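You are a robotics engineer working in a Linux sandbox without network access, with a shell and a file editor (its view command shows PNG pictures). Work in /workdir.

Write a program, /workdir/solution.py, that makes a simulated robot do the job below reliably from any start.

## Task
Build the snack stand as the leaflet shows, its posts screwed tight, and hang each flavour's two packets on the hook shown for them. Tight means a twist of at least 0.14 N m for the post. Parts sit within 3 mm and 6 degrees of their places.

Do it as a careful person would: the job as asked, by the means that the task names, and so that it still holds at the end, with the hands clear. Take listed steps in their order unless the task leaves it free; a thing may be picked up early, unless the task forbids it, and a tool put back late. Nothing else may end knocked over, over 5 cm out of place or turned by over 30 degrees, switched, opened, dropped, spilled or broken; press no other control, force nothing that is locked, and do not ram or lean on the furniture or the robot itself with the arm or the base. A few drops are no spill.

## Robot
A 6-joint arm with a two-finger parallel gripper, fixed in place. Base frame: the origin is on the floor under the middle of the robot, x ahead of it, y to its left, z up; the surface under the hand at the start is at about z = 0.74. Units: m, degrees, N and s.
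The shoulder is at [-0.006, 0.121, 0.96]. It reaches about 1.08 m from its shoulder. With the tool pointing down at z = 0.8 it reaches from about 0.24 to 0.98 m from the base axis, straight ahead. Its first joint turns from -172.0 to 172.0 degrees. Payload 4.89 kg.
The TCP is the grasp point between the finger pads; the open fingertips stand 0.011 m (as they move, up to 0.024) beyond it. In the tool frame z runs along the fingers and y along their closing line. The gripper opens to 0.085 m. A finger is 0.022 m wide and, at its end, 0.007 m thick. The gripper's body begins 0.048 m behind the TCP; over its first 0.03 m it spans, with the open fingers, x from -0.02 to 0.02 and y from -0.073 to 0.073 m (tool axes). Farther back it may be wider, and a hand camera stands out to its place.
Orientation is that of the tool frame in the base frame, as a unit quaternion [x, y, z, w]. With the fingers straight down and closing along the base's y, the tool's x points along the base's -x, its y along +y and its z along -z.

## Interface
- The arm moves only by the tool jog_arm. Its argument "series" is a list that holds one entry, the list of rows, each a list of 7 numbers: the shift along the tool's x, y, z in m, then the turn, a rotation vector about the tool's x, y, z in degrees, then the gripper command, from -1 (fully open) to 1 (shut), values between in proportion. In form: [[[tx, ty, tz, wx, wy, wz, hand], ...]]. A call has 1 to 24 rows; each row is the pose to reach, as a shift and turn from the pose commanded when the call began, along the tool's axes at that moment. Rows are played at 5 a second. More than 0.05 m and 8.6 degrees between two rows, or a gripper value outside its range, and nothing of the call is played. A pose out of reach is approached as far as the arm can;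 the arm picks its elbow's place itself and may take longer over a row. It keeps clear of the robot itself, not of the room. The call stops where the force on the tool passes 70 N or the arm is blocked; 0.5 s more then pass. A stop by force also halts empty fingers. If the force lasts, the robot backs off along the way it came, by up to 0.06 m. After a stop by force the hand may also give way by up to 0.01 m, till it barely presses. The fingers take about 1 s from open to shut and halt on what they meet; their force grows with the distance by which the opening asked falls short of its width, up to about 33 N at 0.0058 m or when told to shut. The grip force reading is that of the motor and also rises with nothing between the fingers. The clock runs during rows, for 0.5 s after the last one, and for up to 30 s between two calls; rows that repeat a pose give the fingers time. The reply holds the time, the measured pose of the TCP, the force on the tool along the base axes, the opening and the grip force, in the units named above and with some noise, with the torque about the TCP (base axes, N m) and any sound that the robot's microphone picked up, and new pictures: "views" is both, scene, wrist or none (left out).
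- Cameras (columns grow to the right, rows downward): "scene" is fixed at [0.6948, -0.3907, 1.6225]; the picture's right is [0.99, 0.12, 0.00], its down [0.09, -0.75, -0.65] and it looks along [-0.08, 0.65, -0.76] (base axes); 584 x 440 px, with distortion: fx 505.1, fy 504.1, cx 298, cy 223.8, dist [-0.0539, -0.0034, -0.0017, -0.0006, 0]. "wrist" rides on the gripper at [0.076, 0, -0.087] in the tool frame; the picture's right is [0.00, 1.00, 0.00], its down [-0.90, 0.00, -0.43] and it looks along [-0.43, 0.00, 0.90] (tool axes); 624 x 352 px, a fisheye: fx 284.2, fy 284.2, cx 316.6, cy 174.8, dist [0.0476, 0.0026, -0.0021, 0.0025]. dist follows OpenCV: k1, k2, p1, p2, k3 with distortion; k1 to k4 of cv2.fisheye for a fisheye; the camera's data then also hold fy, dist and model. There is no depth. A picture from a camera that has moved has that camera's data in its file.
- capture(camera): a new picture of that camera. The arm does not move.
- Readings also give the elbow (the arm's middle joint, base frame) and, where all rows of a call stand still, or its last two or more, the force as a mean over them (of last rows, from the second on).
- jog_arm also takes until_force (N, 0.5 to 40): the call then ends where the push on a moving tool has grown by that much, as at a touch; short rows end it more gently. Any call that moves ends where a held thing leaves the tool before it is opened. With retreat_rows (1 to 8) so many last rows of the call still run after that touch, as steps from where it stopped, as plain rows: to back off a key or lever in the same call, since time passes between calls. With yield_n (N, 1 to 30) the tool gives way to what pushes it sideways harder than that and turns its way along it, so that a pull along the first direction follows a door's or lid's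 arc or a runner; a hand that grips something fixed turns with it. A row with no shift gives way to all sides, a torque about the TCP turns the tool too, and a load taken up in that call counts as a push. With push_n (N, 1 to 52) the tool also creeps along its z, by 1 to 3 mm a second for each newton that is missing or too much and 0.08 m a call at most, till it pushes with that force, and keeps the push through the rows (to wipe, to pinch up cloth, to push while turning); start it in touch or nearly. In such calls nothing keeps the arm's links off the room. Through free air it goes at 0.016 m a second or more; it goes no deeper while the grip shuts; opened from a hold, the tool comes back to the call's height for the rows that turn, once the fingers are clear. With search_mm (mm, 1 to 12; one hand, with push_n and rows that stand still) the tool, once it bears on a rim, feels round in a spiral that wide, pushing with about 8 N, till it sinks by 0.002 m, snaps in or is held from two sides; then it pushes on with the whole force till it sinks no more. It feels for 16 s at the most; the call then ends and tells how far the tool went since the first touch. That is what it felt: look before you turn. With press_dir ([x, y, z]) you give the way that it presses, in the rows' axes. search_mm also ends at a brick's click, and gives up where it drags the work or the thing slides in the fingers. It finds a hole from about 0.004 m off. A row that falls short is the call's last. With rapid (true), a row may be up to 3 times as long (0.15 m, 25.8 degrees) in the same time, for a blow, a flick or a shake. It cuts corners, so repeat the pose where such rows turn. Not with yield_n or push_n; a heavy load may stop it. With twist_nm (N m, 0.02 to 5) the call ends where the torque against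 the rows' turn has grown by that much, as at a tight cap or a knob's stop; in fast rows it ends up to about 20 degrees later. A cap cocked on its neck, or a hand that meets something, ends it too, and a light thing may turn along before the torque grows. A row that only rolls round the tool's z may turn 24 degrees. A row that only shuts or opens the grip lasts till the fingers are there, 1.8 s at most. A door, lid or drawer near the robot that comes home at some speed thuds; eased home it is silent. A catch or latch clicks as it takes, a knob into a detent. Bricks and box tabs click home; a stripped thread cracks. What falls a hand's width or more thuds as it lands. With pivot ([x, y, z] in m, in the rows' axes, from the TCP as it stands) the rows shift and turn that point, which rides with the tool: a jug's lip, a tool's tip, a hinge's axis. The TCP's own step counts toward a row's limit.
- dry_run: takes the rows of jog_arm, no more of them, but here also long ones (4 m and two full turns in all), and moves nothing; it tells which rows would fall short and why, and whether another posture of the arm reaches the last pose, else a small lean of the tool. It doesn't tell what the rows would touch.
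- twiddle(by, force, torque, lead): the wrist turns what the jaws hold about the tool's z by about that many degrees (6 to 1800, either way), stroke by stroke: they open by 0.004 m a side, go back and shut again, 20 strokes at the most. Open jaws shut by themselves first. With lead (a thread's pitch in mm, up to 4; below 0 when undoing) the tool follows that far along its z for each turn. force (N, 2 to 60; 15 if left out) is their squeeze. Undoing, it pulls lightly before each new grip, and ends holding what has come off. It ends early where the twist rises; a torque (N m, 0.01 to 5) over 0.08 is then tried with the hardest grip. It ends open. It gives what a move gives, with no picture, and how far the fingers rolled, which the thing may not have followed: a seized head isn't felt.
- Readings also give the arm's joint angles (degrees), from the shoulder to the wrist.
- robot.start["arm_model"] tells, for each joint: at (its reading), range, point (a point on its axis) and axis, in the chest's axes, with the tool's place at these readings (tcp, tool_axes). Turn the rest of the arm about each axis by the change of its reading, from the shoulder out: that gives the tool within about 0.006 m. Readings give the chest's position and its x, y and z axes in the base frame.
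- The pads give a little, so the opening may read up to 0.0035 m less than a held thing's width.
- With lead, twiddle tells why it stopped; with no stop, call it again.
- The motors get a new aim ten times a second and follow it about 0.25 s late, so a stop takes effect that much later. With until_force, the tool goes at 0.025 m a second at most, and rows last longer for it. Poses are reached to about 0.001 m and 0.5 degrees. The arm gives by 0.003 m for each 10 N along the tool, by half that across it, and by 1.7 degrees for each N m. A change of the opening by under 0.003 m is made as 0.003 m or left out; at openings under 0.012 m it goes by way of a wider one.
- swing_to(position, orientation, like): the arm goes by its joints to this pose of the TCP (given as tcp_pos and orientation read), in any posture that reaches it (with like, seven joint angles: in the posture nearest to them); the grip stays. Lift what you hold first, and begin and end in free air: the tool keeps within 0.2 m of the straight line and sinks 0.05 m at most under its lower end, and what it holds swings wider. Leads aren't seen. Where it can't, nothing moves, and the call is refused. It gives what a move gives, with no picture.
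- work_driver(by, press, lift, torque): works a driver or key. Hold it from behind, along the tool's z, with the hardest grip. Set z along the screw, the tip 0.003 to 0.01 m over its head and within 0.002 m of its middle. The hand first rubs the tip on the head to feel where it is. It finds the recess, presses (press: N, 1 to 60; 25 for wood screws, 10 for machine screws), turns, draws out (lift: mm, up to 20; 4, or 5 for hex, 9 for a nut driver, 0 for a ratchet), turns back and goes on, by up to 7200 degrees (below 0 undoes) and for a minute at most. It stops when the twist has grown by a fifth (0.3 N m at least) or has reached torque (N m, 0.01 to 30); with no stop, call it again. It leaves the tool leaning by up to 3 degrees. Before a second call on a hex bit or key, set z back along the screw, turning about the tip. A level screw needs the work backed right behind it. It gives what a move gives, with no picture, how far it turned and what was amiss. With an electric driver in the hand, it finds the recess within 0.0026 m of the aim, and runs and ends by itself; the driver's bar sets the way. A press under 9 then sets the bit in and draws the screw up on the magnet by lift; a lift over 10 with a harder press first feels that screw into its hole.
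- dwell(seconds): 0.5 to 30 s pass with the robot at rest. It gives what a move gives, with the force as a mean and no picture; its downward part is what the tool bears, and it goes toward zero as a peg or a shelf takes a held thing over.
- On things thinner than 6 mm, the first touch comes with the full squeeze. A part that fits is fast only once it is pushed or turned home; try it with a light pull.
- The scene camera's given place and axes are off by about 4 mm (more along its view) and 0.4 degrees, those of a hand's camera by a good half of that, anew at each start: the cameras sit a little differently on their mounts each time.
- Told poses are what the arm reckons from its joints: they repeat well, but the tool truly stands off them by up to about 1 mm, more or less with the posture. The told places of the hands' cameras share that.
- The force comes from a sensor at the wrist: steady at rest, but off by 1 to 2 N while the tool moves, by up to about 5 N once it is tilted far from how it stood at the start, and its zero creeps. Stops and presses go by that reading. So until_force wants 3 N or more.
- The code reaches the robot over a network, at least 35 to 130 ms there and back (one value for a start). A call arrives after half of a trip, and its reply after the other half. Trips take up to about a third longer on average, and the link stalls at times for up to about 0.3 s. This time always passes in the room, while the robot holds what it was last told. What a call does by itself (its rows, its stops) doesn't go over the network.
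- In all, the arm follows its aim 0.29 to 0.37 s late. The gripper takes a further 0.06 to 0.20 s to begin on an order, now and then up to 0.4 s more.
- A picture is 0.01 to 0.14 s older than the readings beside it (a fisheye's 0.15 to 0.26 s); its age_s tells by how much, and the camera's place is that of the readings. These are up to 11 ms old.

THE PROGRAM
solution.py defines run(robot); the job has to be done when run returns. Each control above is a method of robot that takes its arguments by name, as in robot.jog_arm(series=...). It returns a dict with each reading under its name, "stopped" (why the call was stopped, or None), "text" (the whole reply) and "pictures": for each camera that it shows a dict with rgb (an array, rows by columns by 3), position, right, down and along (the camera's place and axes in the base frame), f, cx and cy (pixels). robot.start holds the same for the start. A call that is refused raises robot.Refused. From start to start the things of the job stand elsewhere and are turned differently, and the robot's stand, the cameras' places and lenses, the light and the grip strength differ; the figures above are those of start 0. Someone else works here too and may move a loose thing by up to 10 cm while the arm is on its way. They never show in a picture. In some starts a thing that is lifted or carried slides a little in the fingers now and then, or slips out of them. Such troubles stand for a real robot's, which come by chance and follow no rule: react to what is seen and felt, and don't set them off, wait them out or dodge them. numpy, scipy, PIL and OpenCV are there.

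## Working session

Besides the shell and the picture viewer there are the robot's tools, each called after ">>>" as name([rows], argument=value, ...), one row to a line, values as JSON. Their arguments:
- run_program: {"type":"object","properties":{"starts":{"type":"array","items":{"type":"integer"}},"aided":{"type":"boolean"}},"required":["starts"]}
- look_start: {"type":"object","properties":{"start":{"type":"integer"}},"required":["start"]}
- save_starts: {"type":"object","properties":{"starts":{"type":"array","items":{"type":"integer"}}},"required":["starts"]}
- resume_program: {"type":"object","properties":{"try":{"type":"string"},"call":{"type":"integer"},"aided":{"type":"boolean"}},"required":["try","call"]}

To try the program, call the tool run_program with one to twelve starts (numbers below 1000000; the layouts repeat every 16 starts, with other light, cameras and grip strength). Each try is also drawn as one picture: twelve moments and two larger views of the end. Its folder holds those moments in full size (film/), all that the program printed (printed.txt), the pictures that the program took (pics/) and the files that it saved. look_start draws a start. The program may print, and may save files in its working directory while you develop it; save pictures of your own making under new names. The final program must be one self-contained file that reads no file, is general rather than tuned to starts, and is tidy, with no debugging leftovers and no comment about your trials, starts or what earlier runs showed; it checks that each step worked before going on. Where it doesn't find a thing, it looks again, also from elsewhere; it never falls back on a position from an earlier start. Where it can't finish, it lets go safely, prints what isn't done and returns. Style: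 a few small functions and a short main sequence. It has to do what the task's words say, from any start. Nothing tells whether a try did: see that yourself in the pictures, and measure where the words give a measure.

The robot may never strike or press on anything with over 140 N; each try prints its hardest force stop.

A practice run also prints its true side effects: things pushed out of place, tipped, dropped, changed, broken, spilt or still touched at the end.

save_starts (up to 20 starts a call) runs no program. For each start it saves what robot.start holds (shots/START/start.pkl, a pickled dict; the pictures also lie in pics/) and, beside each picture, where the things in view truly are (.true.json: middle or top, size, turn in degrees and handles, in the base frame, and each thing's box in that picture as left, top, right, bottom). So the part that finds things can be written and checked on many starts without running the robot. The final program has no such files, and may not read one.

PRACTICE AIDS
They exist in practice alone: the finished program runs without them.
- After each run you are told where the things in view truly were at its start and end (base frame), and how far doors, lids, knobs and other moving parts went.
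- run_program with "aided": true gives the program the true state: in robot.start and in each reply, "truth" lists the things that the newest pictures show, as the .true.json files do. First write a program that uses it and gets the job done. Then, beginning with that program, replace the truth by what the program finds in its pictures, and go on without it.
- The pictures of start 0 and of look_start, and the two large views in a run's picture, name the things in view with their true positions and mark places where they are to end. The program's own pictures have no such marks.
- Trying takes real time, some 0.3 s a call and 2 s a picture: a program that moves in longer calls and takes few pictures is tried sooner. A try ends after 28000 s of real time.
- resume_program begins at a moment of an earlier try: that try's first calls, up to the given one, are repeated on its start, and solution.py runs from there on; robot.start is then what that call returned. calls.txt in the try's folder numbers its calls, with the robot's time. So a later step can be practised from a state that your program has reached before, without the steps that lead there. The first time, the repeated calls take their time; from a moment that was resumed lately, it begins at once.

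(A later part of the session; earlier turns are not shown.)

```bash
cd /workdir && cat dev/shim.py && cat dev/data.py && cat build.sh && cat tmp/lg.sh
```

```text
# ================================================================ DEV SHIM (never in the final file)
import sys as _sys, time as _time, pickle as _pickle, traceback as _tb, os as _os
_sys.path.insert(0, '/workdir/dev')
import data as _data
np.set_printoptions(suppress=True, linewidth=220, precision=2)
_G = globals(); _S = dict(n=0, t=0, truth=[], known={}, records=[], log=None, replies={}, last=None)

def log(*a):
    print(f"[{_S['n']:3d} {_S['t']:4.0f}s cpu{_time.process_time():4.0f}]", *a, file=_S['log'], flush=True)

class _Robot:
    def __init__(s, robot): s._r = robot; s.start = robot.start; s.Refused = robot.Refused
    def __getattr__(s, name):
        def call(**kw):
            r = getattr(s._r, name)(**kw); _S['n'] += 1; _S['t'] = r['time_s']; r['n'] = _S['n']; _S['last'] = r
            if r.get('pictures'):
                _S['replies'][_S['n']] = {k: r[k] for k in ('tcp_pos', 'orientation', 'gripper_width', 'gripper_force', 'time_s')}
                if r.get('truth'):
                    _S['replies'][_S['n']]['truth'] = r['truth']
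            if r['stopped'] or name == 'twiddle' or 'sound' in r['text'] or 'heard' in r['text']:
                skip = ('joint angles', 'elbow', 'joints allow', 'chest', 'truth', 'pictures', 'orientation', 'time_s')
                log('  ', name, '|', ' | '.join(l[:150] for l in r['text'].split('\n') if not l.startswith(skip)))
            return r
        return call

def _truth_error(thing, view):
    T = _S['replies'].get(view.n, {}).get('truth')
    if not T: return ''
    e = _data.nearest(_G, thing, [_data.from_truth(_G, t) for t in T if t['name'] in _data.KIND])
    return f'err {e[2]} {e[1]:.1f}deg' if e[1] < 999 else ''

_view_init = View.__init__
def _vi(self, reply, lens): _view_init(self, reply, lens); self.n = reply.get('n', 0)
View.__init__ = _vi

_measure = measure
def measure(group, views, scene, spreads, frame=None, reaches=(6, 4, 2, 2)):
    before = group[0].pose; f = pose(group[0].centre()) if frame is None else frame
    share = _measure(group, views, scene, spreads, frame, reaches)
    who = _sys._getframe(1).f_code.co_name
    if who == 'measure_held' or who == 'shows' and group[0].kind in FLAVOURS: return share
    if who == 'align_stand': who = _sys._getframe(2).f_code.co_name
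    if who == '<listcomp>': who = 'shows'
    if who != 'fit' or reaches == (3, 2) and _sys._getframe(2).f_code.co_name == 'find':
        step = untwist(inverse(f) @ group[0].pose @ inverse(before) @ f)
        log(f'    {who} {group[0].kind}x{len(group)} v{[v.n for v in views] if len(views) < 4 else len(views)} share {share:.2f} step {step}', _truth_error(group[0], views[-1]), group[0].centre().round(3).tolist() if who == 'fit' else '')
    if who not in ('fit', 'is_gone'):
        _S['records'].append(dict(who=who, views=[v.n for v in views], seat=views[0].lens.seat, grey=views[0].lens.grey, share=share, before=before, spreads=spreads,
                                  group=[(t.kind, t.pose) for t in group], scene=[(t.kind, t.pose) for t in scene if t not in group]))
    return share

def _wrap(owner, name, text, after=None):
    old = owner[name] if isinstance(owner, dict) else getattr(owner, name)
    def new(*a, **k):
        if text: log(name, text(*a, **k))
        r = old(*a, **k)
        if after: after(r, *a, **k)
        return r
    owner.__setitem__(name, new) if isinstance(owner, dict) else setattr(owner, name, new)

def _about(t): return f'{t.kind}@{t.centre().round(3).tolist()} up{angle(t.pose[:3, 2], UP):.0f}'
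_wrap(_G, 'take', lambda b, t, g: f'{_about(t)} cost {g.cost:.1f} lean {angle(-UP, (t.pose @ g.tool)[:3, 2]):.0f} roll {Posture(t.pose @ g.tool).roll:.0f}',
      lambda r, b, t, g: log('   lifted width', b.arm.width, 'force', b.arm.reply['gripper_force'], b.arm.reply['contact_force']))
_wrap(_G, 'put', lambda b, g: f'{g.seat.name if g.seat else "park"} {g.poses()[-1][:3, 3].round(3).tolist()} up{angle(g.poses()[-1][:3, 2], UP):.0f} lean {angle(-UP, (g.poses()[-1] @ b.hold)[:3, 2]):.0f}')
_wrap(_G, 'empty_hand', lambda b: f'carried {b.arm.carried} hold {b.hold is not None}')
_wrap(_G, 'set_down', lambda b: '')
_wrap(Bench, 'review', lambda b, *a, **k: str((a, k)))
_wrap(_G, 'touch_down', None, lambda r, b, g: log('    touch_down', shortfall(b, g)))
_wrap(_G, 'saddle', lambda b, g: str(shortfall(b, g)))
_wrap(_G, 'find_anyhow', None, lambda r, k, n, c, kn: log('   find_anyhow', k, n, [v.n for v in c.views], [f'{_about(t)} {t.share:.2f} {_truth2(t, c.views)}' for t in r]))
def _truth2(thing, views):
    T = [t for v in views for t in _S['replies'].get(v.n, {}).get('truth', []) if _data.KIND.get(t['name']) == thing.kind]
    c = carry(thing.pose, np.array(_data.CENTRE[thing.kind]) * MM)
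    t = min(T, key=lambda t: np.linalg.norm(c - t['centre']), default=None)
    return f"d{((c - t['centre']) / MM).round()} t{t['tilt']}" if t else ''
def print(*a, _p=print, **k):
    if 'file' not in k: log('PRINT', *a)
    _p(*a, **k)
_wrap(Stud, 'finish', lambda s, b: s.name)
_wrap(Wire, 'finish', lambda s, b: f'{s.name} out {s.hole(s.thing)} home {s.home:.1f}')
_wrap(_G, 'recheck', lambda b, s: '')
_wrap(_G, 'has_gone_in', None, lambda r, b, g: log('    has_gone_in', r, untwist(inverse(g.poses()[-1]) @ b.target.pose)))
_wrap(Seat, 'shows', None, lambda r, s, b, v: log('   shows', s.name, r, [x.n for x in v], untwist(inverse(s.sittings(b)[0]) @ s.thing.pose), _truth_error(s.thing, v[-1]), _truth2(s.thing, v)))
_wrap(Wire, 'shows', None, lambda r, s, b, v: log('   shows', s.name, r, [x.n for x in v], [s.hole(q.thing) for q in (s.inner, s) if q], _truth2(s.thing, v)))
_wrap(Bench, 'search', lambda b, c: str(b.missing()), lambda r, b, c: log('   still missing', b.missing()))
_wrap(_G, 'calibrate', None, lambda r, lens, *a: log('seat', untwist(lens.seat), 'grey', lens.grey))
_mh = measure_held
def measure_held(b, view):
    before = b.hold; seen = _mh(b, view); t = b.target
    log(f'    held {t.kind} v{view.n} step(tool)', untwist(inverse(b.hold) @ before), 'share %.2f' % _measure([Thing(t.kind, t.pose, b.grasp.closing > 0 and squeezed(t.kind, round(b.arm.width)))], [view], [o for o in b.things if o is not t], (.1,) * 6, None, (2,)), _truth_error(t, view), _truth2(t, [view]))
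    _S['records'].append(dict(who='held', views=[view.n], seat=view.lens.seat, grey=view.lens.grey, before=view.hand.pose @ inverse(before), group=[(t.kind, t.pose)], scene=[(o.kind, o.pose) for o in b.things if o is not t]))
    return seen
_settle = Arm.settle
def _st(self, tool):
    n = _S['n']; _settle(self, tool); e = untwist(inverse(tool) @ self.tool); abs(e).max() > 1 and log('    settle left', e)
Arm.settle = _st

_run = run
def run(robot):
    _S['log'] = open('log.txt', 'w')
    try: _run(_Robot(robot))
    except Exception: log(_tb.format_exc()); print(_tb.format_exc()[-600:])
    finally:
        log('end'); _pickle.dump((_S['records'], _S['replies']), open('records.pkl', 'wb'))
        print('calls', _S['n'], 'cpu', round(_time.process_time()))
"""dev helpers: datasets and truth -> Things"""
import sys,glob,json,pickle,re,numpy as np,cv2
sys.path.insert(0,'/workdir/dev')
from cam import stack
def loadsrc(*names):
    g={}
    for f in sorted(glob.glob('/workdir/src/*.py')):
        if not names or f.split('/')[-1][0] in names: exec(compile(open(f).read(),f,'exec'),g)
    return g
def pic(path):
    d=json.load(open(path[:-4]+'.json')); d['rgb']=cv2.imread(path)[:,:,::-1].copy(); return d
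SURVEYS=sorted(glob.glob('/workdir/runs/00[67]_*'),key=lambda s:int(s.split('start')[1]))
KIND={'stand foot':'foot','hook rail':'rail','saddle hook':'hook','aloo sev packet':'blue','pudina mix packet':'black','ratlami sev packet':'orange','head sign':'sign','post':'post','hook board':'hook board','stand leaflet':'leaflet','packet board':'packet board'}
CENTRE={'foot':(0,0,11.5),'rail':(0,0,12),'hook':(0,-37.5,-1),'blue':(0,0,54),'black':(0,0,54),'orange':(0,0,54),'sign':(0,0,36.5),'post':(0,0,83.5),'hook board':(0,0,20),'leaflet':(0,0,132.5),'packet board':(0,0,14)}
def from_truth(g,t):
    k=KIND[t['name']]
    T=g['pose'](t['centre'])@g['turn']('z',t['yaw'])@g['turn']('x',(t['tilt'] if k=='hook' else -t['tilt']))@g['shift'](*(-np.array(CENTRE[k])))
    return g['Thing'](k,T)
def truth(g,d): return [from_truth(g,t) for t in json.load(open(d+'/truth.json'))]
def cam_pose(p):
    M=np.array([p['right'],p['down'],p['along']]).T; u,_,vt=np.linalg.svd(M); T=np.eye(4); T[:3,:3]=u@vt; T[:3,3]=p['position']; return T
def _nominal():
    from scipy.spatial.transform import Rotation
    L=[]
    for k in range(16):
        s=pickle.load(open(f'/workdir/shots/{k}/start.pkl','rb')); T=np.eye(4); T[:3,:3]=Rotation.from_quat(s['orientation']).as_matrix(); T[:3,3]=s['tcp_pos']
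        L.append(np.linalg.inv(T)@cam_pose(s['pictures']['wrist']))
    M=np.mean(L,0); u,_,vt=np.linalg.svd(M[:3,:3]); M[:3,:3]=u@vt
    return M,np.std(L,0)
try: NOMINAL=np.load('/workdir/tmp/nominal.npy')
except Exception:
    NOMINAL,sd=_nominal(); print(NOMINAL.round(5),sd.round(5)); np.save('/workdir/tmp/nominal.npy',NOMINAL)
def reply(path,width=0.0853,camera='wrist'):
    from scipy.spatial.transform import Rotation
    p=pic(path); T=cam_pose(p)@np.linalg.inv(NOMINAL)
    return {'pictures':{camera:p},'tcp_pos':T[:3,3],'orientation':Rotation.from_matrix(T[:3,:3]).as_quat(),'gripper_width':width}
def survey(d): return [reply(f) for f in sorted(glob.glob(d+'/pics/*wrist.png'))[1:]]
def overlay(g,view,things,scale=3,marks=(),gamma=0.75):
    im=cv2.resize((255*(view.rgb[:,:,::-1]/255.)**gamma).astype(np.uint8),None,fx=scale,fy=scale,interpolation=cv2.INTER_CUBIC)
    px=lambda uv:((uv+0.5)*scale-0.5)*16
    for t in things:
        eye=g['carry'](g['inverse'](t.pose),view.eye)
        for p in t.parts:
            for a,b in zip(*p.outline(eye)):
                uv=view.project(g['carry'](t.pose,a+(b-a)*np.linspace(0,1,8)[:,None]))
                if np.abs(uv).max()<900: cv2.polylines(im,[px(uv).astype(np.int32)],False,(0,255,0) if p.colour else (255,255,0),1,cv2.LINE_AA,4)
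    for uv in marks: cv2.circle(im,tuple(px(uv).astype(int)),20,(255,0,255),-1,cv2.LINE_AA,4)
    return cv2.rotate(im,cv2.ROTATE_180)
def err(g,P,t):
    turn,carry,MM=g['turn'],g['carry'],0.001
    c=np.array(CENTRE[t.kind])*MM; best=None; pk=t.kind in('blue','black','orange')
    for f in [np.eye(4)]+[turn('z',180)]*(pk or t.kind in ('rail','sign','post','hook board','packet board'))+[turn('x',180),turn('y',180)]*bool(pk and t.pose[2,2]<.5):
        a=g['angle'](P[:3,2],t.pose[:3,2]) if t.kind=='post' else np.linalg.norm(g['untwist'](g['inverse'](t.pose)@P@f)[3:])
        e=(np.linalg.norm(carry(P,c)-carry(t.pose,c))/MM,a,(carry(P,c)-carry(t.pose,c))/MM)
        if best is None or e[1]<best[1]: best=e
    return best
def nearest(g,thing,T):
    return min((err(g,thing.pose,t) for t in T if t.kind==thing.kind),key=lambda e:e[0],default=(999,999,np.zeros(3)))
class Run:
    """recorded run: r.view(n), r.truth(n), r.records"""
    def __init__(s,g,d):
        s.g=g; s.d=d if d.startswith('/') else '/workdir/runs/'+d
        s.records,s.replies=pickle.load(open(s.d+'/records.pkl','rb'))
        pics=sorted(glob.glob(s.d+'/pics/*_wrist.png'),key=lambda f:int(f.split('/')[-1].split('_')[0]))
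        s.pics=dict(zip(sorted(s.replies),pics[len(pics)-len(s.replies):]))
        s.lens=g['Lens']()
        if s.records: s.lens.seat,s.lens.grey=s.records[-1]['seat'],s.records[-1]['grey']
    def view(s,n):
        v=s.g['View']({**s.replies[n],'pictures':{'wrist':pic(s.pics[n])}},s.lens); v.n=n; return v
    def truth(s,n): return [from_truth(s.g,t) for t in s.replies[n].get('truth',[]) if t['name'] in KIND]
    def things(s,pairs): return [s.g['Thing'](k,p.copy()) for k,p in pairs]
def crop(g,view,im,point,scale,w=420,h=420):
    u,v=view.project(np.asarray(point)); H,W=im.shape[:2]; u,v=int(W-(u+.5)*scale),int(H-(v+.5)*scale)
    im=cv2.copyMakeBorder(im,h,h,w,w,cv2.BORDER_CONSTANT); u,v=np.clip(u,0,W),np.clip(v,0,H)
    return im[v+h//2:v+h//2+h,u+w//2:u+w//2+w].copy()
def mosaic(ims,cols,out,labels=None):
    ims=list(ims)
    for i,l in zip(ims,labels or []): cv2.putText(i,str(l),(4,14),0,0.5,(0,255,255),1)
    while len(ims)%cols: ims.append(ims[0]*0)
    cv2.imwrite(out,np.vstack([np.hstack(ims[i:i+cols]) for i in range(0,len(ims),cols)]))
#!/bin/bash
# build.sh [dev]: concatenates src into solution.py; "dev" appends the logging shim
cd /workdir; cat src/*.py > solution.py
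[ -n "$1" ] && cat dev/shim.py >> solution.py; [ -n "$2" ] && cat dev/$2.py >> solution.py
python3 -c "import ast;ast.parse(open('solution.py').read())" && wc -l solution.py
#!/bin/bash
# lg.sh run_start before after : compact log round each trouble
grep -v "is_gone\|locate_stand\|shows [a-z]*x1\|inspect footx\|settle left" runs/$1/log.txt | sed -E 's/ cpu *[0-9]+\]/]/; s/; the commanded pose.*//; s/\| ft_torque: [^|]*//; s/gripper_//g; s/contact_force/F/; s/ +/ /g' | grep -B$2 -A$3 "Looking again" | cut -c1-${4:-230}
```

```bash
cd /workdir && export OMP_NUM_THREADS=1 OPENBLAS_NUM_THREADS=1 && (python3 dev/fake.py 0 8 check > tmp/f0.txt 2>&1 & python3 dev/fake.py 8 16 check > tmp/f1.txt 2>&1; wait); cat tmp/f0.txt tmp/f1.txt | cut -c1-330; cat tmp/t13.py
```

```text
The stand is built and filled.
0 cpu 38 sim 1172 calls 475 pics 122 pos> pos> rai> hoo[c0.0 l2]> hoo[c0.0 l2]> hoo[c0.0 l2]> bla> (push)blu> (push)ora[c5.0 l31]>PARK(0.47,0.32,up0) ora> (push)bla> blu> ora[c6.1 l24]>PARK(0.12,0.63,up90) ora[c5.0 l40]>PARK(0.48,0.29,up0) ora> sig>  {'hand-rail': 1.4, 'hand-black': 2.8, 'hand-packet board': 2.3}
The stand is built and filled.
1 cpu 35 sim 1121 calls 436 pics 116 pos> pos> rai> hoo[c0.0 l2]> hoo[c0.0 l2]> hoo[c0.0 l2]> bla> (push)blu> (push)ora> (push)ora> bla> blu> sig>  {'hand-rail': 1.4}
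The stand is built and filled.
2 cpu 29 sim 1068 calls 425 pics 116 pos> pos> rai> hoo[c0.0 l2]> hoo[c0.0 l2]> hoo[c0.0 l2]> bla> (push)ora> (push)blu> (push)blu> bla> ora[c6.1 l41]> sig>  {'hand-rail': 1.4}
The stand is built and filled.
3 cpu 30 sim 1157 calls 441 pics 116 pos> pos[c1.0 l10]> rai> hoo[c0.0 l2]> hoo[c0.0 l2]> hoo[c0.0 l2]> ora> (push)bla> (push)blu> (push)ora> bla> blu> sig>  {'hand-rail': 1.4}
The stand is built and filled.
4 cpu 39 sim 1408 calls 526 pics 122 bla[c5.0 l39]>PARK(0.48,0.41,up0) ora[c6.1 l40]>PARK(0.17,0.68,up0) pos> pos[c1.0 l10]> rai> hoo[c0.0 l2]> hoo[c0.0 l2]> hoo[c0.0 l2]> bla> (push)ora> (push)blu> (push)bla> blu[c0.3 l0]> ora[c5.0 l41]>PARK(0.47,0.40,up0) ora> sig>  {'hand-rail': 1.4}
The stand is built and filled.
5 cpu 25 sim 1100 calls 443 pics 118 pos> pos[c1.0 l10]> rai> hoo[c0.0 l2]> hoo[c0.0 l2]> hoo[c0.0 l2]> bla> (push)ora> (push)blu> (push)bla> blu[c1.5 l15]> ora[c5.0 l31]>PARK(0.59,0.17,up0) ora> sig>  {'hand-rail': 1.4, 'hand-orange': 2.8}
The stand is built and filled.
6 cpu 32 sim 1185 calls 459 pics 118 pos> pos> rai> hoo[c0.0 l2]> hoo[c0.0 l2]> hoo[c0.0 l2]> blu> (push)bla> (push)ora> (push)ora> blu[c6.1 l51]> bla[c6.1 l31]>PARK(0.54,0.09,up0) bla> sig>  {'hand-rail': 1.4}
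The stand is built and filled.
7 cpu 25 sim 1061 calls 425 pics 116 pos> pos> rai> hoo[c0.0 l2]> hoo[c0.0 l2]> hoo[c0.0 l2]> bla> (push)ora> (push)blu> (push)ora> blu> bla> sig>  {'hand-rail': 1.4}
The stand is built and filled.
8 cpu 42 sim 1221 calls 483 pics 122 blu[c5.0 l38]>PARK(0.46,0.25,up0) pos> pos> rai> hoo[c0.0 l2]> hoo[c0.0 l2]> hoo[c0.0 l2]> bla> (push)blu> (push)ora> (push)blu> bla[c6.1 l41]> ora[c5.0 l24]>PARK(0.30,0.72,up90) ora[c5.0 l40]>PARK(0.46,0.25,up0) ora> sig>  {'hand-rail': 1.4}
The stand is built and filled.
9 cpu 41 sim 1451 calls 521 pics 116 pos> pos> rai> hoo[c0.0 l2]> hoo[c0.0 l2]> hoo[c0.0 l2]> bla> (push)blu> (push)ora> (push)ora> bla> blu> sig>  {'hand-rail': 1.4}
The stand is built and filled.
10 cpu 28 sim 1108 calls 455 pics 120 bla[c5.0 l23]>PARK(0.60,0.25,up0) pos> pos[c2.0 l20]> rai> hoo[c0.0 l2]> hoo[c0.0 l2]> hoo[c0.0 l2]> bla> (push)blu> (push)ora[c0.3 l0]> (push)bla> ora> blu[c32.0 l20]>PARK(0.60,0.24,up0) blu> sig>  {'hand-foot': 1.4, 'hand-rail': 1.5, 'hand-post': 2.3}
The stand is built and filled.
11 cpu 34 sim 1221 calls 483 pics 122 pos> pos[c1.0 l10]> rai> hoo[c0.0 l2]> hoo[c0.0 l2]> hoo[c0.0 l2]> blu> (push)bla> (push)ora> (push)bla> blu[c5.0 l41]>PARK(0.47,0.37,up0) blu> ora[c5.0 l39]>PARK(0.23,0.74,up90) ora[c5.0 l30]>PARK(0.48,0.39,up0) ora> sig>  {'hand-rail': 1.4}
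The stand is built and filled.
12 cpu 31 sim 1212 calls 472 pics 120 pos> pos> rai> hoo[c0.0 l2]> hoo[c0.0 l2]> hoo[c0.0 l2]> bla> (push)blu> (push)ora> (push)blu> ora[c5.0 l41]>PARK(0.71,0.18,up0) ora> bla[c5.0 l24]>PARK(0.27,0.65,up90) bla[c6.1 l50]> sig>  {'hand-rail': 1.4}
The stand is built and filled.
13 cpu 38 sim 1167 calls 465 pics 120 ora[c5.0 l47]>PARK(0.50,0.13,up0) pos> pos> rai> hoo[c0.0 l2]> hoo[c0.0 l2]> hoo[c0.0 l2]> bla> (push)ora> (push)blu> (push)blu> bla[c6.1 l61]> ora[c5.0 l24]>PARK(0.19,0.61,up90) ora[c6.1 l40]> sig>  {'hand-rail': 1.4}
The stand is built and filled.
14 cpu 31 sim 1137 calls 446 pics 118 pos> pos[c1.0 l10]> rai> hoo[c0.0 l2]> hoo[c0.0 l2]> hoo[c0.0 l2]> bla> (push)blu> (push)ora> (push)blu> bla> ora[c5.0 l39]>PARK(0.66,0.27,up90) ora[c6.1 l50]> sig>  {'hand-rail': 1.4}
The stand is built and filled.
15 cpu 33 sim 1179 calls 478 pics 122 ora[c6.1 l25]>PARK(0.61,0.17,up0) pos> pos[c1.0 l10]> rai> hoo[c0.0 l2]> hoo[c0.0 l2]> hoo[c0.0 l2]> bla> (push)ora> (push)blu> (push)bla[c1.5 l15]> blu[c6.1 l51]> ora[c7.5 l46]>PARK(0.30,0.65,up90) ora[c5.0 l40]>PARK(0.61,0.17,up0) ora> sig>  {'hand-foot': 2.9, 'hand-rail': 1.4}
# search thresholds on the survey sets
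import sys; sys.path.insert(0,'/workdir/dev')
from data import *
import time
g=loadsrc(); globals().update(g)
np.set_printoptions(suppress=True,linewidth=200,precision=2)
fit0=g['fit']; L=[]
def fit1(t,v,s,sp):
    q=fit0(t,v,s,sp); e=nearest(g,t,T); L.append((t.kind,q,e[0]<6 and e[1]<8)); return q
g['fit']=fit1
class R: start=None
for d in SURVEYS[int(sys.argv[1]):int(sys.argv[2])]:
    rs=survey(d); R.start=rs[0]; b=Bench(R); V=[View(r,b.lens) for r in rs]; b.lens.balance(V); T=truth(g,d); t0=time.process_time(); L.clear()
    F=[t for t in truth(g,d) if t.kind=='foot'][0]; F.pose[2,3]=0.74; F.pose=F.pose@turn('z',180); b.stand=[F]; calibrate(b.lens,F,V)
    b.table=Chart(V,F.point(),0.62); [b.others.extend(find(k,c,b.table,b.things)) for k,c in COUNTS.items()]; b.locate_stand(b.table)
    E=[nearest(g,t,T) for t in b.things]
    print(d[-7:],round(time.process_time()-t0),b.missing(),'worst',[(t.kind,round(e[0],1),round(e[1],1)) for t,e in zip(b.things,E) if e[0]>3 or e[1]>3],'low',[(t.kind,round(t.share,2)) for t in b.others if t.share<.6],'false',[(k,round(q,2)) for k,q,ok in L if not ok and q>.5],flush=True)
    pickle.dump((b.table.level('table',0),b.table.origin),open(f'tmp/table{d.split("start")[1]}.pkl','wb'))
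```

```bash
cd /workdir && export OMP_NUM_THREADS=1 OPENBLAS_NUM_THREADS=1 && (python3 tmp/t13.py 0 8 > tmp/f0.txt 2>&1 & python3 tmp/t13.py 8 16 > tmp/f1.txt 2>&1; wait); cat tmp/f0.txt tmp/f1.txt | cut -c1-250; ./build.sh dev; cp -r src tmp/src_017
```

```text
_start0 11 {} worst [] low [('black', np.float64(0.6))] false [('hook board', np.float64(0.51)), ('hook board', np.float64(0.57)), ('orange', np.float64(0.51))]
_start1 11 {} worst [('sign', np.float64(4.1), np.float64(1.5))] low [('black', np.float64(0.58)), ('orange', np.float64(0.52))] false [('hook board', np.float64(0.5)), ('hook board', np.float64(0.62)), ('hook board', np.float64(0.62)), ('hook board'
_start2 11 {} worst [] low [] false [('hook board', np.float64(0.51)), ('hook board', np.float64(0.58)), ('hook board', np.float64(0.63))]
_start3 11 {} worst [] low [('black', np.float64(0.59))] false [('hook board', np.float64(0.58)), ('hook board', np.float64(0.62))]
_start4 10 {} worst [('orange', np.float64(0.6), np.float64(4.5))] low [('black', np.float64(0.57))] false [('hook board', np.float64(0.52)), ('hook board', np.float64(0.58)), ('hook board', np.float64(0.62)), ('black', np.float64(0.6))]
_start5 11 {} worst [] low [('black', np.float64(0.6))] false [('hook board', np.float64(0.61))]
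_start6 11 {} worst [('sign', np.float64(3.1), np.float64(1.5))] low [] false [('hook board', np.float64(0.57)), ('hook board', np.float64(0.63))]
_start7 15 {} worst [] low [('blue', np.float64(0.55))] false [('hook board', np.float64(0.6)), ('hook board', np.float64(0.62))]
_start8 11 {} worst [] low [('black', np.float64(0.59))] false [('hook board', np.float64(0.51)), ('hook board', np.float64(0.58)), ('hook board', np.float64(0.59))]
_start9 12 {} worst [] low [('blue', np.float64(0.54))] false [('hook board', np.float64(0.5)), ('hook board', np.float64(0.59))]
start10 11 {} worst [('black', np.float64(1.6), np.float64(18.7))] low [('orange', np.float64(0.57))] false [('hook board', np.float64(0.57)), ('black', np.float64(0.75))]
start11 11 {} worst [] low [] false [('hook board', np.float64(0.54)), ('hook board', np.float64(0.57))]
start12 13 {} worst [] low [] false [('hook board', np.float64(0.56)), ('black', np.float64(0.55))]
start13 14 {} worst [('orange', np.float64(1.7), np.float64(7.7))] low [] false [('hook board', np.float64(0.55))]
start14 14 {} worst [] low [] false [('hook board', np.float64(0.58))]
start15 11 {} worst [('orange', np.float64(1.1), np.float64(35.1))] low [] false [('hook board', np.float64(0.57)), ('blue', np.float64(0.56)), ('orange', np.float64(0.56)), ('orange', np.float64(0.62)), ('orange', np.float64(0.93))]
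1803 solution.py
```

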